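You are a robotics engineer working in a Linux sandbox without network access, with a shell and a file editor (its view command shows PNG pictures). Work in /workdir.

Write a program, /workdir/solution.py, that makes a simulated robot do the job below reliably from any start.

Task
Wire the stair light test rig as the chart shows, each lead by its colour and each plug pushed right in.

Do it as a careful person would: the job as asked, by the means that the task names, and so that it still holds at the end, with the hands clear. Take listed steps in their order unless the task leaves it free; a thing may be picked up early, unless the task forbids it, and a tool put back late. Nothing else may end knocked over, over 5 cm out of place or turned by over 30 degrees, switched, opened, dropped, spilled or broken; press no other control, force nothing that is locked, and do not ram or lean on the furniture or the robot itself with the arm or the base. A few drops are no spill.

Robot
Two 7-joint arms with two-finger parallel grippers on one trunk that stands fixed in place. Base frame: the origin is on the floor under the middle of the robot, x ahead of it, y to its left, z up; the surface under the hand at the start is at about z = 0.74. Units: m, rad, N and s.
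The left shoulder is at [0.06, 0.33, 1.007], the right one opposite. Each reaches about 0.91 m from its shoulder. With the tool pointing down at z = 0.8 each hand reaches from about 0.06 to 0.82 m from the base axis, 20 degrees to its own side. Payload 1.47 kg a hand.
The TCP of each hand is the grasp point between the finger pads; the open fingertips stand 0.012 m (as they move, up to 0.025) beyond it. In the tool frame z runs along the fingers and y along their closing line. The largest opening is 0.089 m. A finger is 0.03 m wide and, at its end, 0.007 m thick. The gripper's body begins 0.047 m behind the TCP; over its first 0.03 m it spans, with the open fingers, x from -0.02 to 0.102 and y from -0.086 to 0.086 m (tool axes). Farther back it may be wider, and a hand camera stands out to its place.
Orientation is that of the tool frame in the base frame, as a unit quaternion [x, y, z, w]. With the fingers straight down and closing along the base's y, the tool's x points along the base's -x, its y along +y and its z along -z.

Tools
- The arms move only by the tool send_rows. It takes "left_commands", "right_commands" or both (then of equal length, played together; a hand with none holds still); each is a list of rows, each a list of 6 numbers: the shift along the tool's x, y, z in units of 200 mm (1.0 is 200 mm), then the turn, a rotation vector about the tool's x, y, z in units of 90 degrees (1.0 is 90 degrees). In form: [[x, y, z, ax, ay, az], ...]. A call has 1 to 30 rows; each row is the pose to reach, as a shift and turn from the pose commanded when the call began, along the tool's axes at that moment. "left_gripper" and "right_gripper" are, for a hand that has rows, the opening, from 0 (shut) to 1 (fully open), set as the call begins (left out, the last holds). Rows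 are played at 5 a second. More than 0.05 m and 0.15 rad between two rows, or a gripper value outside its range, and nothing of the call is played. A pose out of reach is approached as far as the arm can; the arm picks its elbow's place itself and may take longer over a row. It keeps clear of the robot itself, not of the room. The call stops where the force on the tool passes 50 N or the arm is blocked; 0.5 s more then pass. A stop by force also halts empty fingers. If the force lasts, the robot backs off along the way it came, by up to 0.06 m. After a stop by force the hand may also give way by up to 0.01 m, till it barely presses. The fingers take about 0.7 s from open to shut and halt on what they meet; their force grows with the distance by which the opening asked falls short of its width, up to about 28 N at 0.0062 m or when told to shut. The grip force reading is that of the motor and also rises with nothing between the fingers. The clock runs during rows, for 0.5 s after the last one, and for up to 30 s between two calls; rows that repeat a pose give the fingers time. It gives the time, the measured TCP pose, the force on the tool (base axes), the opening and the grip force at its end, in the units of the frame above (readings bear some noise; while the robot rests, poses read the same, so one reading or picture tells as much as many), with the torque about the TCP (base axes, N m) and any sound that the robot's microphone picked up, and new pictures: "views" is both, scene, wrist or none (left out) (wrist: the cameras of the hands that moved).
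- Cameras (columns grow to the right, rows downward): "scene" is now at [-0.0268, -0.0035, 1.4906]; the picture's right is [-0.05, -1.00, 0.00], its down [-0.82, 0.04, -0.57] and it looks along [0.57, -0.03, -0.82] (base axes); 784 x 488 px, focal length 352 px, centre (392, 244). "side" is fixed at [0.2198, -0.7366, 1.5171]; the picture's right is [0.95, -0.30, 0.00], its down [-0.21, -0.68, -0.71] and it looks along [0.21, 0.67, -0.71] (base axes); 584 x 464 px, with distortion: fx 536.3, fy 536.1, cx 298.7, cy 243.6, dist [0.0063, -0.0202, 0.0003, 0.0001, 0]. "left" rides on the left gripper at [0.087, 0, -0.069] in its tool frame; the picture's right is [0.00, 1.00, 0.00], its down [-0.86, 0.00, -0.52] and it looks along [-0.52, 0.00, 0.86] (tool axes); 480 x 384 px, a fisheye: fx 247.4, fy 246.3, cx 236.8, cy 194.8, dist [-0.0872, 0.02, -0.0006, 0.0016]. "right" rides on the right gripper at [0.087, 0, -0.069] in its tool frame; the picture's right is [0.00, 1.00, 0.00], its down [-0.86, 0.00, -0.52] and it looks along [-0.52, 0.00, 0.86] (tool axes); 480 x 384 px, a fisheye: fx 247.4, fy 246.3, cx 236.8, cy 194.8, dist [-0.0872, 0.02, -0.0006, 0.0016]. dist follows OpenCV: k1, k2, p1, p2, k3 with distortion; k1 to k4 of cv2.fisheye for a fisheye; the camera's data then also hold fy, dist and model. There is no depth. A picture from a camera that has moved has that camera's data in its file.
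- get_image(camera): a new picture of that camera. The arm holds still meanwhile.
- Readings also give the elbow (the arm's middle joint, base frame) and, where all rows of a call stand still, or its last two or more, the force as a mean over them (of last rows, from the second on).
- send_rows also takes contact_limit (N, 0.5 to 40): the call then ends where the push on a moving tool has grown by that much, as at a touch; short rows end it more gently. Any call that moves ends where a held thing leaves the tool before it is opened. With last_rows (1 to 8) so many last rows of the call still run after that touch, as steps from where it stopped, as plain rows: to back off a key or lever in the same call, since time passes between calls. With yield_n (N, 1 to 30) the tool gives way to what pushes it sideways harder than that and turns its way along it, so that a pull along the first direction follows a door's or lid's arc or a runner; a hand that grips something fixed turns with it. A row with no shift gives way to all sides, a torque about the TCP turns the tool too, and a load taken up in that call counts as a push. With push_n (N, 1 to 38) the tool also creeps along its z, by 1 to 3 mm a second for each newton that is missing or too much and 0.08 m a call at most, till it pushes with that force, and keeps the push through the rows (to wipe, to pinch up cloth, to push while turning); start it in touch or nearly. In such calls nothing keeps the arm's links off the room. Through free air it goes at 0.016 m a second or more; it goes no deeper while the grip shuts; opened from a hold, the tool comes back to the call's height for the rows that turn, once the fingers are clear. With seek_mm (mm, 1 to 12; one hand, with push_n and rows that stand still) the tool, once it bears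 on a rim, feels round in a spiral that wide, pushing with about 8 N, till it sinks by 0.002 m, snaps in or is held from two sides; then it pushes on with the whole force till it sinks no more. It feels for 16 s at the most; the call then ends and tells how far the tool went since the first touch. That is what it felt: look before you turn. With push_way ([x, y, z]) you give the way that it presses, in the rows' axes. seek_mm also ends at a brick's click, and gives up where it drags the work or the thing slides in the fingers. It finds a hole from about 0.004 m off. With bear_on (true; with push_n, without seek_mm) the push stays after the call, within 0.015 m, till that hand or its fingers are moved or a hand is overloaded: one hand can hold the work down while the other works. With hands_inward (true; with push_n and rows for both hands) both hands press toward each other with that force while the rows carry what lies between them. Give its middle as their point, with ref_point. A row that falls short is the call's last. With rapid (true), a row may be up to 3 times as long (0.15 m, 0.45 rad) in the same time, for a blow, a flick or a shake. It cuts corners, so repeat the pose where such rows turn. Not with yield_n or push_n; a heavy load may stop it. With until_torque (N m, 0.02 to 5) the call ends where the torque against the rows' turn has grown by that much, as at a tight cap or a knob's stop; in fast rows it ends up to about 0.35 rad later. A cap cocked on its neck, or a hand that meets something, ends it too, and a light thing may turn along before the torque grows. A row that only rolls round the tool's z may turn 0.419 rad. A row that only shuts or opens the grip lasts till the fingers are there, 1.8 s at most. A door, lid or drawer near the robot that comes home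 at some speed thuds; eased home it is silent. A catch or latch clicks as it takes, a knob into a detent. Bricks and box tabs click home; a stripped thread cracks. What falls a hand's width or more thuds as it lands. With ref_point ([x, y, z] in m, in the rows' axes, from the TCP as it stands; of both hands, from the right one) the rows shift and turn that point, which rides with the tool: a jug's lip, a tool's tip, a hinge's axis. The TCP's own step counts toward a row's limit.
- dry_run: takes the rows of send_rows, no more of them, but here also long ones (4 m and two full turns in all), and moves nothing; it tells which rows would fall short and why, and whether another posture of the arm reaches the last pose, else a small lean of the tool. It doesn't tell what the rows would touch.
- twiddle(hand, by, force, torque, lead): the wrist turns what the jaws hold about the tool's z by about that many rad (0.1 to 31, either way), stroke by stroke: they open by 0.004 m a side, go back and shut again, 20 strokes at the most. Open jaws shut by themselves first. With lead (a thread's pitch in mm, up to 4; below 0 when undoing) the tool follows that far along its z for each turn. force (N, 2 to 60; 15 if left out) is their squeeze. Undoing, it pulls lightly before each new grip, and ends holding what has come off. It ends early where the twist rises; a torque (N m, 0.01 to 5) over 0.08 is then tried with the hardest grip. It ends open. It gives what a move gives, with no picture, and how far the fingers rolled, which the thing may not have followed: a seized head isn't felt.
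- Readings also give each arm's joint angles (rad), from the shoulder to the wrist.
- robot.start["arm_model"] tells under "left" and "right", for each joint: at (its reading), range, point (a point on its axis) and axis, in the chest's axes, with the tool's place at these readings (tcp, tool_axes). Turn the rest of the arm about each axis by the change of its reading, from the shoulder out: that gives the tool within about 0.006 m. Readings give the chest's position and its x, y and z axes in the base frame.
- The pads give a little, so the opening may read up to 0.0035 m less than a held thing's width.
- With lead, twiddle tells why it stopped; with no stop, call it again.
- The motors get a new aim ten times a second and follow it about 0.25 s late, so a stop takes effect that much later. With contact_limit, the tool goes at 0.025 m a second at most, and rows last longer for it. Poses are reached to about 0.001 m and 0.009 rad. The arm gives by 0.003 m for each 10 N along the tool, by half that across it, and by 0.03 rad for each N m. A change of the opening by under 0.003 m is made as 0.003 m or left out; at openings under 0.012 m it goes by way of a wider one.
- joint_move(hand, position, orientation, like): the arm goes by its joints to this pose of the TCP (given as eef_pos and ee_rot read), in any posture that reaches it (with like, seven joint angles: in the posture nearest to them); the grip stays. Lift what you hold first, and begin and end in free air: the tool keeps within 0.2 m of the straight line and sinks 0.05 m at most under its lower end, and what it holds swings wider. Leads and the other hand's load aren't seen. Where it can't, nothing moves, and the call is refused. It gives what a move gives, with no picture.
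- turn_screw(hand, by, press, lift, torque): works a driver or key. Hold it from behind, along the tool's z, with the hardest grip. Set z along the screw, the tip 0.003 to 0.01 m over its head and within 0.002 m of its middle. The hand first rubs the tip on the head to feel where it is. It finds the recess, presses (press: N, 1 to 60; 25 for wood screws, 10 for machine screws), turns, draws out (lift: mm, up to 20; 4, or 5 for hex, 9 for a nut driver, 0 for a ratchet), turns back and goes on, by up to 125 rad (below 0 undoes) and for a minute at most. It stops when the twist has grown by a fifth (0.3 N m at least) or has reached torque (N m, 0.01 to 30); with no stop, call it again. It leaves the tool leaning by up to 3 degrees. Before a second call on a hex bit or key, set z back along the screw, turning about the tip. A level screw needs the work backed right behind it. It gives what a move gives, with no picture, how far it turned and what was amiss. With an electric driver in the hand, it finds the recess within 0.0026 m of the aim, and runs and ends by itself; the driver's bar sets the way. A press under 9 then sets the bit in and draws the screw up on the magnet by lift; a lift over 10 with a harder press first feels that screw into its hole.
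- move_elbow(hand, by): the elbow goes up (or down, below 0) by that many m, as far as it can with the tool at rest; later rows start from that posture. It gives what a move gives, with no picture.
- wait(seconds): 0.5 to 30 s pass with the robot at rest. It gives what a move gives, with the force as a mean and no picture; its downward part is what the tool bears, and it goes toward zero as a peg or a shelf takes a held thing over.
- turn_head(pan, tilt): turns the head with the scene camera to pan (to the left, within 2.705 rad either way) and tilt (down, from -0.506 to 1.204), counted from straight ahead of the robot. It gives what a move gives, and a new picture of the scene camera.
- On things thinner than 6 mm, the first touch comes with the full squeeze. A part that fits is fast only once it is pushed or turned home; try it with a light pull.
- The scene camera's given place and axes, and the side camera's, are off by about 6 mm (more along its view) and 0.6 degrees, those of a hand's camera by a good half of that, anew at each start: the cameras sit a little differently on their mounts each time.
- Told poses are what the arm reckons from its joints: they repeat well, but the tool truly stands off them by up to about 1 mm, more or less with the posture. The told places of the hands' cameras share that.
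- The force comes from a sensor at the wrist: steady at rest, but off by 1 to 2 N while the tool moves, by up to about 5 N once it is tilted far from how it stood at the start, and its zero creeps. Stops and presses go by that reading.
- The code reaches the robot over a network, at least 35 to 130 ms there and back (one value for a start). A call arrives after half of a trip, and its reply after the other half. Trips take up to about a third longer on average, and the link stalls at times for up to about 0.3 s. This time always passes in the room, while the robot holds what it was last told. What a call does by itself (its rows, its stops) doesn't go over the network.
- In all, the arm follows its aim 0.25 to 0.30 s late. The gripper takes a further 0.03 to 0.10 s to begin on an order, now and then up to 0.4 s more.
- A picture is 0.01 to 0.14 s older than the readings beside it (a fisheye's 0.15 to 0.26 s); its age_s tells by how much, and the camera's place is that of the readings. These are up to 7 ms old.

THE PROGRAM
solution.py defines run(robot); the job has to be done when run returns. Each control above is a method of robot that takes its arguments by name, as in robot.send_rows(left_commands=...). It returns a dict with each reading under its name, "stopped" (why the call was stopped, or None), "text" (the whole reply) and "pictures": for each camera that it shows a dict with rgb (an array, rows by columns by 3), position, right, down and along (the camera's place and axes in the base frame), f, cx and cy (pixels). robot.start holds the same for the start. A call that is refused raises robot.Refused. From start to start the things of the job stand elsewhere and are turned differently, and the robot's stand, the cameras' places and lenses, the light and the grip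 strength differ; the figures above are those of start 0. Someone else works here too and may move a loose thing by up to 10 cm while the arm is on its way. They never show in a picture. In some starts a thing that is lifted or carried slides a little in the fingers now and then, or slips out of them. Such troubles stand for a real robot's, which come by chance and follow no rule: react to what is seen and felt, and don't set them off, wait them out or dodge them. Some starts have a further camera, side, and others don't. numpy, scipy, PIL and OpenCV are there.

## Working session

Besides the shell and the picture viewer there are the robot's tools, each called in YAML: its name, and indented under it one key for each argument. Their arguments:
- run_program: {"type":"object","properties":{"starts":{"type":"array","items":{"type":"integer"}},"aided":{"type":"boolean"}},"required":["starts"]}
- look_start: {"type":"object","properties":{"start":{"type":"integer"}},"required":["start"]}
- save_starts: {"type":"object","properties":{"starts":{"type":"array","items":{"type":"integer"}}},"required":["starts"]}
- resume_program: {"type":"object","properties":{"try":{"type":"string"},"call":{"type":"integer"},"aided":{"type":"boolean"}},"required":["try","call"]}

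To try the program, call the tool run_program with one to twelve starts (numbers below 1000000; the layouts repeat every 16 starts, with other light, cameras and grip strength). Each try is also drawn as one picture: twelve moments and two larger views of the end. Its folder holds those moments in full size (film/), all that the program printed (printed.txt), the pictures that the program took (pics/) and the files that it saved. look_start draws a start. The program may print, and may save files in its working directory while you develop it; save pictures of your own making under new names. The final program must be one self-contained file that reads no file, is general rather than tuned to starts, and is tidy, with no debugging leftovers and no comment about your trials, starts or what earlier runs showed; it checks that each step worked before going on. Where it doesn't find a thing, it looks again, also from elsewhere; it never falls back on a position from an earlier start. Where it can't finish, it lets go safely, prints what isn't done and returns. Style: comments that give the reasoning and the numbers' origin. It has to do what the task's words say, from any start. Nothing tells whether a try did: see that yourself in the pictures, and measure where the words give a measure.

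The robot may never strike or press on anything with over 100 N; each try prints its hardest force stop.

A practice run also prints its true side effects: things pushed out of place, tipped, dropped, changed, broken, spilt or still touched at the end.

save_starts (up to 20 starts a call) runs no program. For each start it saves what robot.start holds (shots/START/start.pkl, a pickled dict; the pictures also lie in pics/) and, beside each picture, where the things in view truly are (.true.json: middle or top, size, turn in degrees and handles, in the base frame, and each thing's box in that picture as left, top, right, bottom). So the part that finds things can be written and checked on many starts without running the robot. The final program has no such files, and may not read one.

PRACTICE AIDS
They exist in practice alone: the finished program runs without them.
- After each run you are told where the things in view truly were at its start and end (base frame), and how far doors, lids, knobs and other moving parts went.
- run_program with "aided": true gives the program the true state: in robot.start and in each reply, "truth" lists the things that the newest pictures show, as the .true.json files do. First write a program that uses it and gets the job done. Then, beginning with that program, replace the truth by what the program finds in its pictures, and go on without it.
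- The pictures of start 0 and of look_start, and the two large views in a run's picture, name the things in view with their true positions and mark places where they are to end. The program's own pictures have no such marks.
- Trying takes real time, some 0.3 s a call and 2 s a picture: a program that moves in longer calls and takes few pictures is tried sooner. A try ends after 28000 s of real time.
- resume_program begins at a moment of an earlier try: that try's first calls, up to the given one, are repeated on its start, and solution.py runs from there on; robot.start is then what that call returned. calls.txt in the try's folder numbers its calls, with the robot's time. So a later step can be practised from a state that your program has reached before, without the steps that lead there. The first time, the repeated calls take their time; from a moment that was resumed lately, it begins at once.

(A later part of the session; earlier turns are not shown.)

```bash
cd /workdir; cat src/10_head.py src/20_geometry.py src/50_hands.py
```

```text
"""Wire the stair light test rig as its chart shows.

The head camera finds the rig. Each hand camera is then calibrated on the rig's
sockets, and one of them reads the chart. The plugs are taken from the mat one
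by one, pushed home in their sockets and at the end all looked over again.

Unless noted otherwise, places are in metres in the rig's frame: the origin is
on the mat under the middle of the rig's face, x goes into the face, y to the
left and z up.
"""
import collections
import functools
import itertools
from dataclasses import dataclass

import cv2
import numpy as np
from scipy.optimize import least_squares, linear_sum_assignment
from scipy.sparse import coo_matrix
from scipy.sparse.csgraph import dijkstra
from scipy.spatial import KDTree
from scipy.spatial.transform import Rotation

AHEAD, LEFT, UP = np.eye(3)

# The rig's face, measured in calibrated hand-camera pictures: 14 sockets from
# left to right, 36 mm apart within a panel.
SOCKET_Y = np.array([290, 254, 218, 160, 124, 54, 18,
                     -18, -54, -124, -160, -218, -254, -290]) / 1000
SOCKET_Z = 0.042
SOCKET_RADIUS = 0.008
SOCKETS = np.outer(SOCKET_Y, LEFT) + SOCKET_Z * UP
LABEL_RISE = 0.0225  # from a socket up to the middle of its letter
RIG_HALF_WIDTH, RIG_HEIGHT = 0.318, 0.104
RIG_RGB = (65, 95, 100)
# First socket, last socket and colour of each panel; the second is SUPPLY.
PANELS = ((0, 2, (215, 205, 180)), (3, 4, (215, 180, 40)), (5, 8, (175, 190, 205)),
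          (9, 10, (190, 210, 175)), (11, 13, (215, 205, 180)))
PANEL_MARGIN, PANEL_BOTTOM, PANEL_TOP = 0.025, 0.016, 0.100
SUPPLY_MIDDLE = np.array([0.0, 0.142, 0.055])
# Bare places on the rig's top, between its switches, its lamp and its fuse.
BARE_Y = (0.180, 0.089, -0.089, -0.182)
PATCH_STEP = 0.0005  # the face is resampled a little finer than a hand's camera sees it
# The bench is given as about 0.74 m high and the mat lies on it. This only
# starts the search: the calibration measures the height.
MAT_HEIGHT_GUESS = 0.748

# A plug, from the middle of its eight-sided body: a 16 mm pin ahead, a cone and the cable behind.
BODY_HALF, CONE_END = 0.016, -0.026
BODY_RADIUS, CABLE_RADIUS = 0.007, 0.002
LOOP_HEIGHT = 0.037  # a wired lead is stiff enough to stand out nearly level

# What the colours' names mean, as shares of white.
COLOURS = {"red": (0.85, 0.22, 0.30), "orange": (0.92, 0.48, 0.18),
           "yellow": (0.90, 0.78, 0.22), "green": (0.15, 0.55, 0.35),
           "blue": (0.17, 0.50, 0.88), "white": (0.92, 0.92, 0.92),
           "black": (0.18, 0.18, 0.18)}


class Trouble(Exception):
    """A step did not work; the message says what was seen."""


class Snagged(Exception):
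    """A hand can't leave without pulling the rig along."""


# ---------------------------------------------------------------- geometry

def unit(v):
    return v / np.linalg.norm(v, axis=-1, keepdims=True)


def distance(a, b):
    return np.linalg.norm(a - b, axis=-1)


def turn(axis, angle):
    """Rotation matrices about a base axis ('x', 'y' or 'z'), one per angle."""
    return Rotation.from_rotvec(np.multiply.outer(angle, np.eye(3)["xyz".index(axis)])).as_matrix()


def ramp(value, zero, one):
    """0 at `zero`, 1 at `one`, level beyond them."""
    return np.clip((value - zero) / (one - zero), 0, 1)


@dataclass
class Pose:
    """A frame: its origin and its axes (as columns)."""
    at: np.ndarray
    axes: np.ndarray

    def __matmul__(self, other):
        return Pose(self.outward(other.at), self.axes @ other.axes)

    def inverse(self):
        return Pose(-self.at @ self.axes, self.axes.T)

    def outward(self, points):
        return points @ self.axes.T + self.at

    def inward(self, points):
        return (points - self.at) @ self.axes

    def moved(self, shift):
        return Pose(self.at + shift, self.axes)

    def at_height(self, z):
        return self.moved((z - self.at[2]) * UP)

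    def numbers(self):
        return np.r_[self.at, Rotation.from_matrix(self.axes).as_rotvec()]

    @staticmethod
    def of(numbers):
        """From a shift and a rotation vector."""
        return Pose(np.array(numbers[:3], float), Rotation.from_rotvec(numbers[3:]).as_matrix())


# Where a hand's camera is told to ride on its tool; the axes are right, down, along.
CAMERA_ON_TOOL = Pose(np.array([0.0869, 0.0, -0.0694]), turn("y", -0.5432) @ turn("z", np.pi / 2))


def sample(image, pixels):
    """Interpolated values of an image at an array of (column, row); 0 outside."""
    flat = np.asarray(pixels, np.float32).reshape(-1, 2)
    # cv2.remap wants a two-dimensional map with sides under 32768.
    padded = np.pad(flat, ((0, -len(flat) % 256), (0, 0))).reshape(-1, 256, 2)
    values = cv2.remap(image, padded, None, cv2.INTER_LINEAR)
    values = values.reshape((-1,) + image.shape[2:])[:len(flat)]
    return values.reshape(np.shape(pixels)[:-1] + image.shape[2:])


class View:
    """A picture, its lens and its camera's pose (as told, in the base frame, unless given)."""

    def __init__(self, picture, pose=None):
        self.picture = picture
        self.rgb = np.asarray(picture["rgb"], np.float32)
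        axes = np.array([picture["right"], picture["down"], picture["along"]]).T
        self.told = Pose(np.array(picture["position"]), Rotation.from_matrix(axes).as_matrix())
        self.pose = pose or self.told
        self.focal = np.array([picture["f"], picture.get("fy", picture["f"])])
        self.centre = np.array([picture["cx"], picture["cy"]])
        # The lens as a table: angle off the axis against radius in the picture.
        self.angles = np.linspace(0, 1.5, 600)
        if picture.get("model") == "fisheye":
            self.radii = self.angles * np.polyval([*picture["dist"][::-1], 1], self.angles ** 2)
        else:
            self.radii = np.tan(self.angles)

    def project(self, points):
        q = self.pose.inward(points)
        off = np.hypot(q[..., 0], q[..., 1]) + 1e-12
        radius = np.interp(np.arctan2(off, q[..., 2]), self.angles, self.radii)
        return q[..., :2] * (radius / off)[..., None] * self.focal + self.centre

    def rays(self, pixels):
        xy = (pixels - self.centre) / self.focal
        radius = np.linalg.norm(xy, axis=-1, keepdims=True) + 1e-12
        angle = np.interp(radius, self.radii, self.angles)
        return np.concatenate([xy * np.sin(angle) / radius, np.cos(angle)], -1) @ self.pose.axes.T

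    def at_height(self, pixels, z):
        rays = self.rays(pixels)
        return self.pose.at + rays * (z - self.pose.at[2]) / rays[..., 2:]

    def colours(self, points):
        return sample(self.rgb, self.project(points))


def climb(score, start, spread, rounds=12, crowd=120):
    """Maximise score(rows of numbers) by the cross-entropy method; gives numbers and score."""
    dice = np.random.default_rng(0)
    best = np.array(start, float)
    mean, cov = np.zeros(len(best)), np.eye(len(best))
    for _ in range(rounds):
        steps = dice.multivariate_normal(mean, cov, crowd)
        steps[0] = (best - start) / spread
        scores = score(start + steps * spread)
        elite = steps[np.argsort(-scores)[:crowd // 6]]
        best = start + elite[0] * spread
        # Spread about the old mean, so that the search keeps its pace along a slope.
        cov = 0.25 * cov + 0.75 * (elite - mean).T @ (elite - mean) / len(elite)
        mean = elite.mean(0)
    return best, scores.max()


def likeness(seen, model):
    """Correlation of each row of colours with the model's, whatever the light's cast."""
    seen = seen / (seen.mean(-2, keepdims=True) + 1e-6) - 1
    model = model / model.mean(0) - 1
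    return (seen * model).sum((-1, -2)) / np.sqrt((seen ** 2).sum((-1, -2)) * (model ** 2).sum() + 1e-9)


# ------------------------------------------------------------------ the hands

def attitude(yaw=0.0, lean=0.26, roll=0.0):
    """Tool axes with the fingers down and the camera toward the robot.

    The usual lean tips the wrist back, clear of the rig and the switches on its top.
    """
    return turn("z", yaw) @ turn("x", roll) @ turn("y", -lean) @ np.diag([-1.0, 1.0, -1.0])


# The tool in the frame of the plug that it holds. The fingertips, 25 mm beyond the TCP,
# then clear the mat by 2 mm, and the face by 6 mm once the plug is home.
GRIP = Pose(np.array([-0.011, 0.0, 0.023]), attitude())
TAIL_GRIP = GRIP.moved(-0.03 * AHEAD)  # on the cone and the cable, only to draw a plug out
FULL_OPENING = 0.089
PICK_OPENING = 0.028  # 7 mm of play on either side, and 16 mm to a neighbour in the row
HOVER = 0.016 * UP  # so far over a grip, the fingertips pass over plugs and over no raised cable
# Heights of the TCP at which the fingertips pass 5 cm and a held plug 3 cm over the wired leads.
TRAVEL_HEIGHT, CARRY_HEIGHT = 0.115, 0.1
SHOULDER = np.array([0.06, 0.33, 1.007])  # the left one in the base frame, as stated
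REACH = 0.77  # from a shoulder to a plug on the mat, seen from above, as dry_run tells it
# Joint angles with the elbow a little out and the first joint far from its ends.
EASY_POSTURE = [-0.9, 0.6, 0.9, 1.8, -0.7, 0.9, -2.7]


class Body:
    """The robot, its latest readings and the rig's frame in its base frame."""

    def __init__(self, robot):
        self.robot = robot
        self.state = dict(robot.start)
        self.rig = Pose(np.zeros(3), np.eye(3))

    def call(self, control, **arguments):
        try:
            reply = getattr(self.robot, control)(**arguments)
        except self.robot.Refused as refusal:
            raise Trouble(f"{control} was refused: {refusal}") from refusal
        log_call(self, control, arguments, reply)  #DEV
        self.state.update(reply)
        return reply


class Hand:
    def __init__(self, body, name, side):
        self.body, self.name, self.side = body, name, side
        self.mount = Pose(np.zeros(3), np.eye(3))

    def reading(self, what):
        return np.array(self.body.state[f"{self.name}_{what}"])

    @property
    def pose(self):
        axes = Rotation.from_quat(self.reading("ee_rot")).as_matrix()
        return self.body.rig.inverse() @ Pose(self.reading("eef_pos"), axes)

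    @property
    def force(self):
        return self.reading("force") @ self.body.rig.axes

    def holds_plug(self):
        """The opening reads 14 mm on a plug's flats, and 18 mm with a cable caught as well."""
        return 0.012 < self.reading("width") < 0.016 and self.reading("grip_force") > 8

    def rows(self, path, step):
        """Rows from the present pose through the poses of `path`, `step` apart at most."""
        origin = last = self.pose
        rows = []
        for target in path:
            leg = (last.inverse() @ target).numbers()
            count = int(max(np.linalg.norm(leg[:3]) / step, np.linalg.norm(leg[3:]) / max(0.14, 3 * step))) + 1
            rows += [(origin.inverse() @ last @ Pose.of(leg * i / count)).numbers() for i in range(1, count + 1)]
            last = target
        return (np.array(rows) / np.repeat([0.2, np.pi / 2], 3)).tolist()

    def send(self, rows, opening=None, **options):
        options[f"{self.name}_commands"] = rows
        if opening is not None:
            options[f"{self.name}_gripper"] = float(opening / FULL_OPENING)
        return self.body.call("send_rows", **options)

    def go(self, *path, step=0.045, **options):
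        """Follow the path, in calls of 30 rows at most, and give the last reply."""
        rows = self.rows(path, step)
        if len(rows) <= 30:
            return self.send(rows, **options)
        if len(path) == 1:
            path = (self.pose @ Pose.of((self.pose.inverse() @ path[0]).numbers() / 2), path[0])
        reply = self.go(*path[:-1], step=step, **options)
        return reply if reply["stopped"] else self.go(path[-1], step=step, **options)

    def move(self, *path, **options):
        """Follow a path that should be free, to its end."""
        for leg in (path, path[-1:]):  # after a fast move the arm may still lag
            stopped = self.go(*leg, **options)["stopped"]
            if stopped:
                raise Trouble(stopped)
            miss = (self.pose.inverse() @ path[-1]).numbers()
            if np.linalg.norm(miss[:3]) < 0.006 and np.linalg.norm(miss[3:]) < 0.05:
                return
        raise Trouble(f"the {self.name} hand fell short")

    def lower(self, tool):
        """Ease the open fingers down round a plug. They lengthen as they shut, so they must touch nothing."""
        free = self.force[2]
        if self.go(tool, step=0.003, contact_limit=6)["stopped"] or self.force[2] > free + 3:
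            raise Trouble(f"the {self.name} hand's fingers came down on something")

    def set_opening(self, opening):
        self.send([[0.0] * 6] * 2, opening)

    def press(self, way, force, **options):
        return self.send([[0.0] * 6] * 8, push_n=force, push_way=(way @ self.pose.axes).tolist(), **options)

    @property
    def shoulder(self):
        return self.body.rig.inward(SHOULDER * (1, self.side, 1))

    def stretch(self, point):
        """How far a point is from this arm's shoulder, seen from above."""
        return distance(point[:2], self.shoulder[:2])

    def reaches(self, *path):
        reply = self.body.robot.dry_run(**{f"{self.name}_commands": self.rows(path, 0.3)})
        note("dry", self.name, reply["text"][:200])  #DEV
        return "fall short" not in reply["text"]

    def pose_at_socket(self, socket, grip):
        """The tool's pose with a plug held so and right in, or None if it is out of reach."""
        # Rolling about the plug lengthens the reach. 25 mm are left for the arm's give under the push.
        homes = (Pose(seated(socket).at, turn("x", -self.side * roll)) @ grip for roll in (0, 0.2, 0.35, 0.5))
        return next((home for home in homes if clear_of_rig(home)
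                     and self.reaches(self.pose.at_height(CARRY_HEIGHT), home.moved(0.025 * AHEAD))), None)

    def park(self, opening=None):
        """Wait high up at the side: out of the other arm's way and the head camera's view."""
        target = Pose(np.array([0.50, self.side * 0.53, 1.03]), attitude(self.side * 0.4))
        here, there = self.pose, self.body.rig.inverse() @ target
        if np.linalg.norm(here.at - there.at) > 0.02:
            self.move(here.moved(max(0.0, there.at[2] - 0.08 - here.at[2]) * UP), there, there, opening=opening)
        elif opening is not None:
            self.set_opening(opening)
        # With the second joint bent backward, the first runs into its end on a long reach.
        if self.reading("joint angles")[1] < 0:
            self.body.call("joint_move", hand=self.name, position=target.at.tolist(),
                           orientation=Rotation.from_matrix(target.axes).as_quat().tolist(), like=EASY_POSTURE)

    def picture(self):
        return self.body.call("get_image", camera=self.name)["pictures"][self.name]

    def placed(self, picture):
        told = self.body.rig.inverse() @ View(picture).told
        return HandView(picture, told @ self.mount, told @ CAMERA_ON_TOOL.inverse(), self.reading("width"))

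    def look(self):
        view = self.placed(self.picture())
        keep(self, view)  #DEV
        return view


def grips(plug, hold):
    """Ways to take a plug, best first: the tool's pose in the plug's frame and in the rig's."""
    *_, yaw, pitch = plug_row(plug)
    # The hand follows half of a plug's pitch now and the other half when it levels it.
    grip = Pose(np.zeros(3), turn("y", -pitch / 2)) @ hold
    # The wrist need not turn all the way: the closing fingers straighten the plug.
    for short in (0, 0.2, 0.4):
        yield grip, plug_pose([*plug.at, yaw - np.sign(yaw) * short, pitch]) @ grip


def clear_of_plugs(tool, sockets):
    """Whether the fingers, open to take a plug, miss the plugs in these sockets."""
    points = tool.inward(SOCKETS[sorted(sockets), None] - np.outer([0.01, 0.025, 0.04], AHEAD))
    # At that height a finger is 30 mm wide and 15 mm thick.
    return not (abs(points[..., :2]) - BODY_RADIUS < (0.015, PICK_OPENING / 2 + 0.015)).all(-1).any()


def clear_of_rig(tool):
    """Whether the nearly shut gripper keeps 3 mm off the rig and the switches on its top."""
    # Corners of the fingers, of the body with the camera, and of the wrist. With the
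    # fingers nearly shut the body is 0.13 m wide in the hand camera's pictures.
    boxes = (((-0.015, 0.015), 0.022, 0.025), ((-0.02, 0.11), 0.066, -0.047), ((-0.04, 0.11), 0.066, -0.09))
    corners = tool.outward(np.array([(x, y, z) for ends, half, z in boxes for x in ends for y in (-half, 0, half)]))
    return not ((corners[:, 0] > -0.003) & (abs(corners[:, 1]) < RIG_HALF_WIDTH + 0.02)
                & (corners[:, 2] < RIG_HEIGHT + 0.02)).any()
```

```bash
cd /workdir; cat src/70_job.py
```

```text
# -------------------------------------------------------------------- the job

class Job:
    def __init__(self, robot):
        self.body = Body(robot)
        self.hands = [Hand(self.body, "left", 1), Hand(self.body, "right", -1)]
        self.head_error = None  # turns the head camera's frame of the rig into the calibrated one
        self.labels = {}
        self.chart = None       # the colour for each socket
        self.loose = {}         # colour: poses of its loose plugs, in the base frame
        self.laid_out = {}      # the same before any was touched
        self.filled = set()     # sockets that hold a plug
        self.home = set()       # those in which it is right in
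        self.setbacks = collections.Counter()  # by colour
        self.tight = set()      # sockets whose plug is next to be pressed from behind
        self.awkward = set()    # colours whose plug could not be taken as it lay

    def other(self, hand):
        return self.hands[hand is self.hands[0]]

    def nearest_hand(self, point):
        return min(self.hands, key=lambda hand: hand.stretch(point))

    # ---- finding things

    def spot_rig(self):
        """The rig's frame as the head camera sees it."""
        for hand in self.hands:
            hand.park(FULL_OPENING)
        last = self.body.rig if self.filled else None
        rig = find_rig(View(self.body.call("get_image", camera="scene")["pictures"]["scene"]), last)
        for pan, tilt in ((0.45, 0.8), (-0.45, 0.8), (0, 0.85)):
            rig = rig or find_rig(View(self.body.call("turn_head", pan=pan, tilt=tilt)["pictures"]["scene"]), last)
        if not rig:
            raise Trouble("the rig is nowhere to be seen")
        return rig

    def measure_up(self, back):
        """Calibrate the hands' cameras on the empty rig, from `back` farther off than usual."""
        self.body.rig = self.spot_rig()
        views = [[], []]
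        for hand, own in zip(self.hands, views):
            # Two very different views tell a shifted camera from a tilted one.
            for x, y, z, yaw, lean in ((-0.10, 0.17, 0.11, 0.5, 0.15), (-0.12, 0.20, 0.20, 0, 0.05)):
                pose = Pose(np.array([x - back, hand.side * y, z]), attitude(hand.side * yaw, lean))
                hand.move(pose, pose)
                own.append(View(hand.picture()))
        rig, mounts = calibrate(views, self.body.rig) or (None, None)
        if not rig:
            raise Trouble("the hands' cameras don't show the sockets where the head camera does")
        self.head_error, self.body.rig = rig @ self.body.rig.inverse(), rig
        for hand, mount in zip(self.hands, mounts):
            hand.mount = mount
        views = [hand.placed(view.picture) for hand, own in zip(self.hands, views) for view in own]
        self.labels = learn_labels(views)
        stash(self)  #DEV
        self.take_stock(views)
        self.laid_out = {colour: list(plugs) for colour, plugs in self.loose.items()}

    def study_chart(self):
        """Look over the rig at the chart, which is too small in the head camera's picture."""
        for y, yaw, z in ((0, 0, 0.36), (0.12, 0.25, 0.33), (-0.12, -0.25, 0.33), (0, 0, 0.42)):
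            pose = Pose(np.array([0.04, y, z]), attitude(yaw, lean=0.7))
            hand = self.nearest_hand(pose.at)
            self.other(hand).park()
            hand.go(pose, pose)
            self.chart = read_chart(hand.look())
            if self.chart:
                return
        raise Trouble("the chart can't be read")

    def look(self, hand, slack=0.012):
        """A picture, and the rig's shift in it (or None), by which its frame is brought up to date."""
        view = hand.look()
        shift = rig_shift(view, self.labels, slack)
        if shift:
            self.body.rig = self.body.rig @ shift.moved(-shift.at[2] * UP)
            view = hand.placed(view.picture)
        return view, shift

    def take_stock(self, views):
        """Note where the loose plugs lie; tell whether all were found."""
        for colour in COLOURS:
            taken = [seated(i).at for i in self.filled if self.chart[i] == colour]
            plugs = []
            for _, plug in sorted((fit for view in views for fit in view.loose_plugs(colour, taken)), key=lambda fit: -fit[0]):
                if all(distance(plug.at, other.at) > 0.02 for other in plugs):
                    plugs.append(plug)
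            self.loose[colour] = [self.body.rig @ plug for plug in plugs[:2 - len(taken)]]
            note("stock", colour, [mm(plug_row(p)) for p in plugs])  #DEV
        return sum(map(len, self.loose.values())) + len(self.filled) == len(SOCKETS)

    def overview(self, x, spread, slack=0.012):
        """Steep views along the rig, each with the rig's shift in it."""
        for hand in sorted(self.hands, key=lambda hand: hand.pose.at[2]):
            self.other(hand).park()
            for y in spread:
                pose = Pose(np.array([x, hand.side * y, 0.16]), attitude(lean=0.08))
                hand.go(pose, pose, opening=FULL_OPENING)
                yield self.look(hand, slack)

    def survey(self):
        """See anew where the rig stands, which plugs are in it and where the others lie."""
        rig = self.head_error @ self.spot_rig()
        note("head says", mm((self.body.rig.inverse() @ rig).numbers()))  #DEV
        if distance(rig.outward(SOCKETS), self.body.rig.outward(SOCKETS)).max() > 0.012:
            self.body.rig = rig
        views, shifts = zip(*self.overview(-0.05, (0.08, 0.24), slack=0.017))
        if not any(shifts):
            raise Trouble("the hands' cameras don't show the rig where the head camera does")
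        for socket in sorted(self.filled):
            self.check_socket(min(views, key=lambda view: distance(view.pose.at, SOCKETS[socket])), socket)
        if not self.take_stock(views):
            self.take_stock([*views, *(view for view, _ in self.overview(-0.13, (0.02, 0.18, 0.34)))])

    def check_socket(self, view, socket):
        """How far the plug stands out of its socket; the books are corrected by what is seen."""
        match, plug = fit_plug([view], self.chart[socket], seated(socket), IN_A_SOCKET, REAR_RIM)
        gap = seated(socket).at[0] - plug.at[0] + 0.0015  # the plug's shaded back looks that much shorter
        note("socket", self.chart[socket], round(match, 2), mm(gap))  #DEV
        if match < 0.5 or distance(plug.at, seated(socket).at) > 0.016:
            self.filled.discard(socket)
        if gap > 0.0035 or socket not in self.filled:  # before its snap, a plug stands out by 4 to 5 mm
            self.home.discard(socket)
        return gap

    def sight_plug(self, hand, colour, plug):
        """Find a plug anew and measure it from two sides; gives the last view and its pose."""
        showing = []
        for aside in (0.06 * hand.side, 0):
            tool = plug_pose([*plug.at, np.clip(heading(plug), -0.6, 0.6), 0]) @ GRIP.moved(aside * LEFT)
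            tool.at = np.array([min(tool.at[0], -0.07), tool.at[1], TRAVEL_HEIGHT])
            hand.go(tool, tool, opening=0.0)
            view, _ = self.look(hand)
            found = view.loose_plugs(colour, [seated(i).at for i in self.filled])
            note("found", [(round(float(m), 2), mm(plug_row(p))) for m, p in found], true_plugs(self.body, colour))  #DEV
            if found:
                plug = max(found, key=lambda fit: fit[0] - 10 * distance(fit[1].at, plug.at))[1]
                showing.append(view.picture)
        if not showing:
            raise Trouble(f"the {colour} plug is not where it was")
        if len(showing) == 2:
            match, seen = triangulate([hand.placed(showing[0]), view], colour, plug)
            note("two sides", round(match, 2), mm(plug_row(seen)))  #DEV
            # Most plugs lie flat on the mat, and then the single view is the more exact.
            if match > 0.5 and (seen.at[2] > 0.02 or abs(plug_row(seen)[4]) > 0.45):
                plug = seen
        return view, plug

    # ---- handling a plug

    def cables_near(self, colour, plug, view):
        """Points on the raised cables, and the loops through which this plug must not come up."""
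        ends = collections.defaultdict(list)
        obstacles, loops = [], []
        for socket in self.filled:
            ends[self.chart[socket]].append(seated(socket).outward(CONE_END * AHEAD))
            obstacles += [SOCKETS[socket] - (x, y, 0) for x in (0, 0.02, 0.04) for y in (-BODY_RADIUS, BODY_RADIUS)]
        for name, points in ends.items():
            if len(points) == 2:
                loops.append(trace_cable(view, name, *points))
                obstacles += list(loops[-1])
            elif name == colour:  # near the loose plug, its own cable is down on the mat
                cable = trace_cable(view, name, *points, view.at_height(view.project(plug.at), LOOP_HEIGHT))
                obstacles += list(cable[:-22])
        # Both plugs of a lead have to come up on the same side of a loop, or the two leads
        # are linked. One that lies far from its first place has been up already.
        firsts = self.body.rig.inward(np.reshape([first.at for first in self.laid_out[colour]], (-1, 3)))
        if (distance(firsts, plug.at) > 0.1).all():
            return obstacles, []
        return obstacles, [(loop, encloses(loop, firsts.mean(0))) for loop in loops]

    def choose_grip(self, hand, plug, hold, shift=0):
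        """The best grip for which this hand has room and reach, and the tool's pose for it; or None."""
        return next(((grip, tool) for grip, tool in grips(plug, hold)
                     if clear_of_rig(tool) and clear_of_plugs(tool, self.filled)
                     and hand.reaches(tool.moved(shift + 0.06 * UP), tool.moved(shift), tool)), None)

    def fetch(self, plug, socket, drawing_out=False):
        """Take a plug and bring it clear of the cables; gives the hand and its grip, or None if neither can."""
        colour = self.chart[socket]
        hold, goals = (TAIL_GRIP, []) if drawing_out else (GRIP, [SOCKETS[socket]])

        def strain(hand):  # rolling about the plug adds 6 cm to a hand's reach at the socket
            return max([hand.stretch(plug.at)] + [hand.stretch(goal) - 0.06 for goal in goals])

        for hand in sorted(self.hands, key=strain):
            if strain(hand) > REACH + 0.02:
                continue
            self.other(hand).park()
            view, plug = self.sight_plug(hand, colour, plug)
            obstacles, loops = self.cables_near(colour, plug, view)
            aim = plug.at
            if drawing_out:  # toward the hand that is best placed for the socket, and into its reach
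                way = (self.nearest_hand(SOCKETS[socket]).shoulder - plug.at) * (1, 1, 0)
                aim, loops = aim + unit(way) * np.clip(np.linalg.norm(way) - REACH + 0.025, 0.05, 0.1), []
            shift = way_in(plug, aim, obstacles, loops)
            note("way in", mm(shift))  #DEV
            choice = self.choose_grip(hand, plug, hold, shift)
            if choice and (drawing_out or hand.pose_at_socket(socket, choice[0])):
                break
        else:
            return None
        grip, tool = choice
        entry = tool.moved(shift + HOVER)
        hand.move(entry.moved(0.045 * UP))
        hand.move(entry, tool.moved(HOVER), step=0.005, contact_limit=5)
        hand.set_opening(PICK_OPENING)
        # A cable that is pushed aside may take the plug's own along, and so swing the plug.
        for _ in range(4):
            match, seen = hand.look().plug_near(colour, plug)
            x, y, _, yaw, _ = abs(plug_row(plug.inverse() @ seen))
            note("low", round(match, 2), mm(plug_row(plug.inverse() @ seen)))  #DEV
            if match < 0.45 or (x < 0.005 and y < 0.004 and yaw < 0.12):  # this view's scatter
                break
            choice = self.choose_grip(hand, seen, hold)
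            if not choice:
                raise Trouble(f"the {colour} plug swung out of the {hand.name} hand's reach")
            plug, (grip, tool) = seen, choice
            hand.move(tool.moved(HOVER), tool.moved(HOVER), contact_limit=5)
        hand.lower(tool)
        hand.set_opening(0.0)
        hand.look()  #DEV
        if not (hand.holds_plug() if hold is GRIP else hand.reading("width") > 0.001):
            raise Trouble(f"the fingers shut to {1000 * hand.reading('width'):.0f} mm, not on the {colour} plug alone")
        hand.move(tool.moved(HOVER), entry, contact_limit=6)
        return hand, grip

    def draw_out(self, plug, socket):
        """Draw a plug by its tail to where there is more room and reach; gives its new pose."""
        hand, grip = self.fetch(plug, socket, drawing_out=True) or (None, None)
        if not hand:
            raise Trouble(f"neither hand can get at the {self.chart[socket]} plug")
        plug = (hand.pose @ grip.inverse()).at_height(BODY_RADIUS)
        hand.go(plug @ grip, contact_limit=5)
        self.let_go(hand)
        return plug

    def insert(self, hand, colour, socket, grip):
        lifted = hand.pose.at_height(CARRY_HEIGHT)
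        home = hand.pose_at_socket(socket, grip)
        if not home:
            raise Trouble(f"the {hand.name} hand can't bring the {colour} plug to its socket as it holds it")
        front = home.moved(-0.028 * AHEAD)  # the pin's tip is then 12 mm off the face
        hand.move(lifted, home.moved([-0.045, 0, 0.035]), front.moved(0.025 * UP), front, contact_limit=6)
        view, shift = self.look(hand)
        match, seen = fit_plug([view], colour, hand.pose @ grip.inverse(), (0.002, 0.001, 0, 0.02, 0))  #DEV
        note("front", round(match, 2), mm(plug_row(grip @ hand.pose.inverse() @ seen)), true_plugs(self.body, colour), mm((hand.pose @ grip.inverse()).outward(0.003 * AHEAD)))  #DEV
        if not shift:  # a rolled gripper may hide the face
            aside = Pose(front.at + (-0.04, hand.side * 0.06, 0.035), attitude())
            hand.go(front.moved(0.03 * UP), aside, contact_limit=6)
            view, shift = self.look(hand)
            if not shift:
                raise Trouble("the rig is not where it was")
            hand.move(front.moved(0.03 * UP), front, contact_limit=6)
        if not hand.holds_plug():
            raise Trouble(f"the {colour} plug slipped out of the fingers")
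        home = home.moved(0.7 * shift.at[2] * UP)
        hand.go(home.moved(-0.02 * AHEAD), step=0.003, contact_limit=6)
        reply = hand.go(home, step=0.0015, contact_limit=6)
        touch = hand.pose.at[0]
        if touch < home.at[0] - 0.011:
            reply = hand.press(AHEAD, 8, seek_mm=7)
            if hand.pose.at[0] < min(home.at[0] - 0.011, touch + 0.0035):
                raise Trouble(f"the {colour} plug did not find its hole")
        self.filled.add(socket)
        if "snap" in reply["text"] or self.push(hand, home, 13 - 17 * abs(SOCKET_Y[socket])):
            self.home.add(socket)
        self.let_go(hand)

    def push(self, hand, home, limit):
        snapped = False
        for _ in range(20):
            if snapped or -hand.force[0] > limit or hand.pose.at[0] > home.at[0] + 0.004:
                break
            step = (0.002, 0, 0.0005) + 0.0003 * hand.force * (0, 1, 1)
            snapped = "snap" in hand.go(home.moved(hand.pose.at + step - home.at))["text"]
        hand.go(hand.pose.moved(hand.force[0] * np.array([0.00035, 0, 0.00012])))
        return snapped

    def steady(self, helper, socket):
        """Bear down on a bare place of the rig's top, as near the socket as leaves room for both hands."""
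        spots = sorted((y for y in BARE_Y if helper.side * (y - SOCKET_Y[socket]) > 0.19), key=lambda y: helper.side * y)
        for y, lean in itertools.product(spots, (0.35, 0.55, 0.7)):
            axes = attitude(-helper.side * 0.35, lean)
            tool = Pose(np.array([0.028, y, RIG_HEIGHT]) - axes @ (0.015, 0, 0.025), axes)
            if helper.reaches(tool.moved(0.08 * UP), tool.moved(0.01 * AHEAD)):
                helper.move(tool.moved(0.08 * UP), tool.moved(0.012 * UP), opening=0.0)
                if not helper.go(tool.moved(-0.008 * UP), step=0.002, contact_limit=4)["stopped"]:
                    return False
                helper.press(unit(np.array([-0.4, 0.15 * helper.side, -1])), 32, bear_on=True)
                return helper.force[2] > 15
        return False

    def press_home(self, socket):
        hand, helper = self.hands[::1 if SOCKET_Y[socket] > 0 else -1]
        helper.park()
        hold = TAIL_GRIP if socket in self.tight else GRIP
        self.tight ^= {socket}
        home = (seated(socket) @ hold).moved(-0.005 * UP)
        over = (seated(socket) @ GRIP).moved([-0.015, 0, 0.08])
        hand.move(over, over, opening=0.026)
        view, shift = self.look(hand)
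        if not shift:
            raise Trouble("the rig is not where it was")
        tool = home.moved(-np.clip(self.check_socket(view, socket), 0.003, 0.011) * AHEAD)
        if socket not in self.filled:
            raise Trouble(f"the {self.chart[socket]} plug is no longer in its socket")
        hand.move(tool.moved(0.035 * UP))
        hand.lower(tool)
        hand.set_opening(0.0)
        hand.look()  #DEV
        if hand.reading("width") > 0.001 and self.steady(helper, socket) and self.push(hand, home.moved(0.004 * (hold is TAIL_GRIP) * AHEAD), 36):
            self.home.add(socket)
        hand.look()  #DEV
        helper.park()
        self.let_go(hand)
        if socket not in self.home:
            raise Trouble(f"the {self.chart[socket]} plug did not snap home")

    def let_go(self, hand):
        """Open the fingers a little and draw them up, feeling for any cable that has caught one."""
        hand.set_opening(max(0.024, min(hand.reading("width") + 0.008, FULL_OPENING)))
        out = hand.pose.moved(-0.02 * hand.pose.axes[:, 2])
        # From down among the cables, go high enough to draw such a one taut.
        high = out.at_height(0.2 if out.at[0] < -0.06 else TRAVEL_HEIGHT + 0.02)
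        for twist in (0, 0.5, -0.5, 0.9, -0.9):
            twisted = Pose(out.at, turn("z", twist * (out.at[0] < -0.06)) @ out.axes)
            if not hand.go(twisted, high, contact_limit=3.5)["stopped"]:
                return
            hand.go(out, contact_limit=8)
        raise Snagged(f"the {hand.name} hand is caught in a cable")

    def wire(self, plug, socket):
        """Take a loose plug and push it into its socket."""
        colour = self.chart[socket]
        self.loose[colour].sort(key=lambda other: distance(other.at, self.body.rig.outward(plug.at)))
        self.awkward ^= {colour}
        held = self.fetch(plug, socket) if colour in self.awkward else None
        hand, grip = held or self.fetch(self.draw_out(plug, socket), socket) or (None, None)
        if not hand:
            raise Trouble(f"neither hand reaches both the {colour} plug and its socket")
        self.awkward.discard(colour)
        del self.loose[colour][0]
        source = (hand.pose @ grip.inverse()).at_height(BODY_RADIUS) @ grip
        try:
            self.insert(hand, colour, socket, grip)
        except Trouble:
            if hand.holds_plug() and socket not in self.filled:
                back = hand.pose.moved(min(-0.06 - hand.pose.at[0], 0) * AHEAD)
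                hand.go(back, back.at_height(CARRY_HEIGHT), source.at_height(CARRY_HEIGHT), source, contact_limit=6)
            raise
        self.check_socket(self.look(hand)[0], socket)
        note("done", socket in self.home, true_plugs(self.body, colour))  #DEV
        if socket not in self.filled:
            raise Trouble(f"the {colour} plug did not stay in its socket")

    # ---- the whole

    def wire_all(self):
        """Go on till no plug is left that is worth trying."""
        while True:
            hopeful = [colour for colour in COLOURS if self.setbacks[colour] < SETBACKS_PER_LEAD]
            started = [socket for socket in self.filled - self.home if self.chart[socket] in hopeful]
            loose = {colour: [self.body.rig.inverse() @ plug for plug in self.loose[colour]] for colour in hopeful}
            plug, socket = (None, started[0]) if started else next_step(self.chart, loose, self.filled) or (None, None)
            if socket is None:
                return
            note("=========", self.chart[socket], mm(plug.at) if plug else "press", mm(SOCKET_Y[socket]))  #DEV
            try:
                self.wire(plug, socket) if plug else self.press_home(socket)
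            except Trouble:
                self.setbacks[self.chart[socket]] += 1
                raise

    def work(self):
        for attempt in range(ROUNDS):
            try:
                if not self.labels:
                    self.measure_up(0.015 * (attempt % 3))
                elif self.chart:
                    self.survey()
                if len(self.home) == len(SOCKETS):
                    break
                if not self.chart:
                    self.study_chart()
                self.wire_all()
            except Trouble as trouble:
                print(f"Looking again: {trouble}.")
                note("TROUBLE", trouble)  #DEV
                for hand in self.hands:
                    if hand.pose.at[2] < 0.15:
                        hand.look()  #DEV
                        self.let_go(hand)
        for hand in self.hands:
            hand.park()
        print("home", len(self.home))


ROUNDS, SETBACKS_PER_LEAD = 9, 4


def run(robot):
    Job(robot).work()
```

```bash
cd /workdir; cat src/40_plugs.py src/60_plan.py; cat dev/L dev/K
```

```text
# ---------------------------------------------------------- plugs in pictures

def plug_pose(row):
    """A plug's frame from x, y, z, yaw and pitch: mid-body, with x toward the pin."""
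    return Pose(np.array(row[:3]), turn("z", row[3]) @ turn("y", row[4]))


def seated(socket):
    """The pose of a plug that is right in."""
    return Pose(SOCKETS[socket] - BODY_HALF * AHEAD, np.eye(3))


def heading(pose):
    return np.arctan2(pose.axes[1, 0], pose.axes[0, 0])


def plug_row(pose):
    return np.r_[pose.at, heading(pose), -np.arcsin(pose.axes[2, 0])]


def plug_rim():
    """A plug's outline, one half and then the other: place on its axis, radius, angle round it."""
    side = [(s, BODY_RADIUS, 0) for s in np.linspace(-0.014, 0.014, 5)]
    front = [(BODY_HALF, BODY_RADIUS, a) for a in np.radians([35, 55, 78])]
    shoulder = [(-BODY_HALF, BODY_RADIUS, a) for a in np.radians([-20, -32])]
    half = np.array(side + front + shoulder + [(-0.024, 0.0035, 0), (-0.032, CABLE_RADIUS, 0)])
    return np.vstack([half, half * (1, 1, -1) + (0, 0, np.pi)]).T


RIM = plug_rim()
REAR_RIM = RIM[:, RIM[0] < -0.01]  # all of a seated plug that shows against the mat
# How unsure x, y, z, yaw and pitch are when a plug's pose is refined.
ON_THE_MAT = (0.002, 0.002, 0, 0.1, 0)
IN_THE_AIR = (0.002, 0.001, 0.002, 0.05, 0.08)
IN_A_SOCKET = (0.003, 0.001, 0, 0.02, 0)


class HandView(View):
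    """A hand camera's picture, placed in the rig's frame, that can tell the leads' colours."""

    def __init__(self, picture, pose, tool, opening):
        super().__init__(picture, pose)
        self.tool = tool
        pixels = np.indices(self.rgb.shape[1::-1]).T
        ground = self.at_height(pixels, 0)
        self.ground = self.shows(ground) & (self.rays(pixels)[..., 2] < 0) & (ground[..., 0] < 0)
        mat = self.ground & (ground[..., 0] > -0.26) & (abs(ground[..., 1]) < 0.37)
        # The grey mat tells the colour of the light.
        smooth = cv2.GaussianBlur(self.rgb, (0, 0), 0.7)
        grey = np.median(smooth[mat], 0) if mat.sum() > 500 else np.ones(3)
        balanced = (smooth * grey.mean() / grey).astype(np.float32)
        self.hue, self.saturation, _ = cv2.split(cv2.cvtColor(balanced, cv2.COLOR_RGB2HSV))
        # Shadows vary, so white and black are told against the grey ground round about.
        # All else is overlaid with a chequerboard, which leaves the median as it is.
        brightness = balanced.mean(2).clip(1, 254)
        around = np.where(self.ground & (self.saturation < 0.25), brightness, pixels.sum(2) % 2 * 255)
        around = cv2.medianBlur(around.astype(np.uint8), 101)
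        self.shade = brightness / np.where(around % 255, around, grey.mean())
        # Scaled so that, in light or shadow, they step up by about 1 from the mat to a plug.
        self.tones = {"white": np.log(balanced.min(2) + 5) / 0.25, "black": -np.log(balanced.max(2) + 5) / 0.7}
        self.inks, self.clear_parts = {}, {}
        self.fingers = np.zeros(brightness.shape, np.uint8)
        for side in (1, -1):  # as boxes that thicken from the tip up
            corners = [(x, side * (opening / 2 + y), z) for x in (-0.016, 0.016)
                       for y, z in ((0, 0.025), (0.008, 0.025), (0, -0.03), (0.021, -0.03))]
            pixels = self.project(tool.outward(np.array(corners))).round().astype(np.int32)
            cv2.fillConvexPoly(self.fingers, cv2.convexHull(pixels), 1)

    def frames(self, points):
        """Whether points lie within the picture and the fisheye's circle."""
        pixels = self.project(points)
        return ((unit(points - self.pose.at) @ self.pose.axes[:, 2] > np.cos(1.11))
                & (pixels >= 0).all(-1) & (pixels < self.rgb.shape[1::-1]).all(-1))

    def shows(self, points):
        """Whether points are in the picture, on the near side of the line of sight past the fingertips."""
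        return self.frames(points) & ((points - self.pose.at) @ self.tool.axes @ (1, 0, 0.72) > 0)

    def ink(self, colour):
        """For each pixel, from 0 to 1, how well it shows a lead of this colour."""
        if colour not in self.inks:
            if colour == "white":
                ink = ramp(self.shade, 1.05, 1.3) * ramp(self.saturation, 0.35, 0.2)
            elif colour == "black":
                ink = ramp(self.shade, 0.72, 0.42) * ramp(self.saturation, 0.5, 0.3)
            else:
                hue = cv2.cvtColor(np.float32([[COLOURS[colour]]]), cv2.COLOR_RGB2HSV)[0, 0, 0]
                # Red, orange and yellow lie about 28 degrees of hue apart.
                ink = ramp(abs((self.hue - hue + 180) % 360 - 180), 18, 10) * ramp(self.saturation, 0.25, 0.6)
            self.inks[colour] = ink.astype(np.float32)
        return self.inks[colour]

    def clear_part(self, colour):
        """For each pixel, 1 unless a finger or another lead may hide this colour there."""
        if colour not in self.clear_parts:
            # Not white and black, which are too like the mat's own light and shadow.
            others = np.max([self.ink(name) for name in COLOURS if name not in (colour, *self.tones)], 0) > 0.6
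            self.clear_parts[colour] = 1 - cv2.dilate(others | self.fingers, np.ones((3, 3))).astype(np.float32)
        return self.clear_parts[colour]

    def plug_match(self, colour, rows, rim=RIM):
        """For each plug pose, up to 1: the colour is inside the outline and not outside it."""
        place, radius, angle = rim
        middle = rows[:, None, :3]
        axis = (turn("z", rows[:, 3]) @ turn("y", rows[:, 4]))[:, None, :, 0]
        sight = unit(middle - self.pose.at)
        side = unit(np.cross(sight, axis))
        lengthwise = np.cross(side, sight)
        over = np.cross(axis, side)
        over *= np.sign((over * lengthwise).sum(-1, keepdims=True))
        cos, sin = np.cos(angle)[:, None], np.sin(angle)[:, None]
        rim = middle + axis * place[:, None] + radius[:, None] * (side * cos + over * sin)
        out = side * cos + lengthwise * sin
        margins = np.array([[-0.0022, -0.0007], [0.0022, 0.0007]])[..., None, None, None]
        pixels = self.project(rim + margins * out)
        inside, outside = sample(self.tones.get(colour, self.ink(colour)), pixels)
        clear = sample(self.clear_part(colour), pixels).min(0)
        steps = (inside - outside).clip(-1, 1)
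        # A cable gives one edge of a body as well; only a body gives the opposite one too.
        opposite = np.roll(steps + 1 - clear, len(place) // 2, axis=2)
        steps = (steps + np.minimum(steps, opposite)) / 2
        return (steps * clear).mean((0, 2)) / (0.35 + 0.65 * clear.mean((0, 2)))

    def plug_near(self, colour, plug):
        """Match and pose of a plug that may have swung or slid a little on the mat."""
        slides = np.arange(-0.02, 0.021, 0.002)
        moves = np.array(list(itertools.product(slides, slides, [0], np.arange(-1.05, 1.1, 0.15), [0])))
        rows = plug_row(plug) + moves
        start = rows[(self.plug_match(colour, rows) - 4 * np.linalg.norm(moves[:, :2], axis=1)).argmax()]
        return max((fit_plug([self], colour, pose, ON_THE_MAT) for pose in (plug, plug_pose(start))), key=lambda fit: fit[0])

    def loose_plugs(self, colour, seated):
        """Match and pose of each plug of this colour in view, but for those at the `seated` places."""
        x, y = np.meshgrid(np.arange(-0.42, -0.004, 0.001), np.arange(-0.52, 0.52, 0.001))
        ground = np.stack([x, y, np.full(x.shape, BODY_RADIUS)], -1)
        pixels = self.project(ground)
        clear = self.clear_part(colour) * self.ground
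        inked, seen = (cv2.GaussianBlur(sample(image, pixels), (0, 0), 4) for image in (self.ink(colour) * clear, clear))
        # Over that spread a body, 14 mm wide, is nearly all colour and a 4 mm cable under half.
        share = inked / (seen + 0.1) * (distance(ground, self.pose.at) < 2.3 * self.pose.at[2])  # not too aslant
        _, _, _, middles = cv2.connectedComponentsWithStats(
            ((share > 0.45) & (share == cv2.dilate(share, np.ones((21, 21))))).astype(np.uint8))
        found = []
        for col, row in middles[1:].astype(int):
            middle = ground[row, col]
            if any(distance(self.at_height(self.project(at), BODY_RADIUS), middle) < 0.02 for at in seated):
                continue
            starts = np.array([[*(middle + turn("z", yaw) @ (x, y, 0)), yaw, 0] for yaw in np.arange(-3, 3.1, 0.2)
                               for x in np.arange(-0.012, 0.013, 0.004) for y in (-0.003, 0, 0.003)])
            # With its cable hidden a plug looks much the same reversed; most point at the rig.
            start = starts[(self.plug_match(colour, starts) + 0.04 * np.cos(starts[:, 3])).argmax()]
            found.append(fit_plug([self], colour, plug_pose(start), ON_THE_MAT))
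        found.sort(key=lambda fit: -fit[0])
        return [(match, plug) for i, (match, plug) in enumerate(found)
                if match > 0.5 and plug.at[0] < -0.004 and self.shows(plug.outward(np.outer([-0.03, 0.022], AHEAD))).all()
                and all(np.linalg.norm(plug.at - other.at) > 0.013 for _, other in found[:i])]


def fit_plug(views, colour, plug, spread, rim=RIM):
    """Match and refined pose of a plug."""
    def score(rows):
        return np.mean([view.plug_match(colour, rows, rim) for view in views], 0)

    row, match = climb(score, plug_row(plug), np.array(spread) + 1e-9)
    return match, plug_pose(row)


def triangulate(views, colour, plug):
    """Match and full pose of a plug that the last view shows as if it lay flat at `plug`."""
    pixel = views[-1].project(plug.at)
    rows = np.array([[*views[-1].at_height(pixel, z), heading(plug) + yaw, pitch]
                     for z in np.arange(BODY_RADIUS, 0.07, 0.002)
                     for yaw in np.arange(-0.3, 0.31, 0.1) for pitch in np.arange(-0.6, 1, 0.15)])
    start = rows[np.sum([view.plug_match(colour, rows) for view in views], 0).argmax()]
    return fit_plug(views, colour, plug_pose(start), IN_THE_AIR)


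# ------------------------------------------------------------------- planning

def first_move(plugs, sockets):
    """The plug and the socket with which to go on with a lead.

    The first plug is carried away from the other, never over it: if each passed over
    the other, the cable would twist into a curl that can snare a finger. It goes to the
    farther socket unless that is over 0.24 m off, where the cable swings the other round.
    """
    if len(plugs) == 1:
        return plugs[0], min(sockets, key=lambda i: distance(SOCKETS[i], plugs[0].at))
    moves = []
    for (plug, other), socket in itertools.product(itertools.permutations(plugs), sockets):
        gap = (SOCKET_Y[socket] - other.at[1]) * np.sign(plug.at[1] - other.at[1])
        moves.append(((gap > 0, gap if gap < 0.24 else -gap), plug, socket))
    return max(moves, key=lambda move: move[0])[1:]


def next_step(chart, loose, filled):
    """The plug and socket to do next, or None; `loose` lists the plugs of each colour.

    A wired lead stands out in a loop over the row of loose plugs. The leads go in the
    order in which these loops hinder least. Each is finished before the next is begun,
    so that the cables don't plait.
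    """
    sockets = {colour: [i for i, name in enumerate(chart) if name == colour and i not in filled] for colour in loose}
    colours = [colour for colour in loose if sockets[colour] and loose[colour]]

    @functools.cache
    def hindrance(over, under):
        ends = SOCKET_Y[sockets[over]]
        depths = np.ptp(ends) / 2 - abs(ends.mean() - [plug.at[1] for plug in loose[under]])
        # Over the row a loop is about 30 mm narrower on each side than at the sockets. Worst
        # is one plug inside it and one outside; least, one right under its cable.
        return (0, 3, 1)[(depths > 0.03).sum()] + 0.2 * (abs(depths) <= 0.03).sum()

    def cost(order):  # squared, since two loops over one lead are worse than one over each of two
        return sum(sum(hindrance(over, under) for over in order[:i]) ** 2 for i, under in enumerate(order))

    begun = [colour for colour in colours if len(sockets[colour]) == 1]
    order = begun or min(itertools.permutations(colours), key=cost)
    return first_move(loose[order[0]], sockets[order[0]]) if order else None


def trace_cable(view, colour, *ends):
    """Points along a raised cable: the way between its two ends that keeps most to its colour."""
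    x, y = np.meshgrid(np.arange(CONE_END - BODY_HALF, -0.24, -0.003), np.arange(-0.39, 0.39, 0.003))
    points = np.stack([x, y, np.full(x.shape, LOOP_HEIGHT)], -1).reshape(-1, 3)
    ink = sample(cv2.dilate(view.ink(colour), np.ones((3, 3))), view.project(points))
    cost = np.where(view.frames(points), 1 / (0.03 + ink), 3)  # out of the picture it may run anywhere
    a, b = KDTree(points).query_pairs(0.007, output_type="ndarray").T
    steps = coo_matrix(((cost[a] + cost[b]) * distance(points[a], points[b]), (a, b)), 2 * cost.shape)
    first, last = (distance(points, end).argmin() for end in ends)
    _, before = dijkstra(steps, directed=False, indices=last, return_predecessors=True)
    path = [first]
    while path[-1] != last:
        path.append(before[path[-1]])
    return points[path]


def encloses(loop, point):
    """Whether a point lies between a wired lead and the rig."""
    outline = np.vstack([loop[0] * LEFT, loop, loop[-1] * LEFT])[:, :2]
    return cv2.pointPolygonTest(outline.astype(np.float32), point[:2].tolist(), False) > 0


def way_in(plug, aim, obstacles, loops):
    """The shift from a plug to a place near `aim` where the fingers can come down, and go up with it.

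    Between there and the plug they slide low over the mat and push any cable aside.
    `loops` holds wired leads, each with whether the place should be inside it.
    """
    level = turn("z", heading(plug))
    obstacles = np.reshape(obstacles, (-1, 3))

    def merit(place):
        # Fingers and plug together cover from 23 mm behind its middle to the pin's tip.
        gaps = abs((obstacles - place) @ level - 0.005 * AHEAD)[:, :2] - (0.028, BODY_RADIUS)
        room = gaps.max(1).min(initial=0.008)  # that much is plenty
        links = sum(encloses(loop, place) != inside for loop, inside in loops)
        # A millimetre of room is worth ten of sliding; not to link two leads, sixty.
        return 10 * room - distance(place, aim) - 0.06 * links

    offsets = np.arange(-16, 17) * 0.004
    places = [aim + (x, y, 0) for x in offsets for y in offsets]
    tool = (plug @ GRIP).moved(-plug.at)
    return max((place for place in places if place[0] < -0.04 and clear_of_rig(tool.moved(place))),
               key=merit, default=aim) - plug.at


#!/bin/bash
# compact log view: L run from to
sed -n "$2,$3p" /workdir/runs/$1/log.txt | grep -v "get_image" | grep -v "every row is in reach" | grep -v "# stock" | sed -E 's/ w=[0-9]+ / /; s/ T=\[[^]]*\]//; s/array|np.float64//g; s/; the commanded pose is now the measured one//; s/ \(the readings are from after the stop\)//; s/ \(1 is at the shoulder\)//; s/ +/ /g; s/, / /g; s/ g=[0-9.]+//; s/.contact_limit.: /cl/' | cut -c1-${4:-260}
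#!/bin/bash
# kept pictures between two log lines: K run from to
sed -n "$2,$3p" /workdir/runs/$1/log.txt | grep get_image | sed -E 's/^c([0-9]+) .*/\1/' | while read n; do ls /workdir/runs/$1/k$(printf %03d $n)_* 2>/dev/null; done
```

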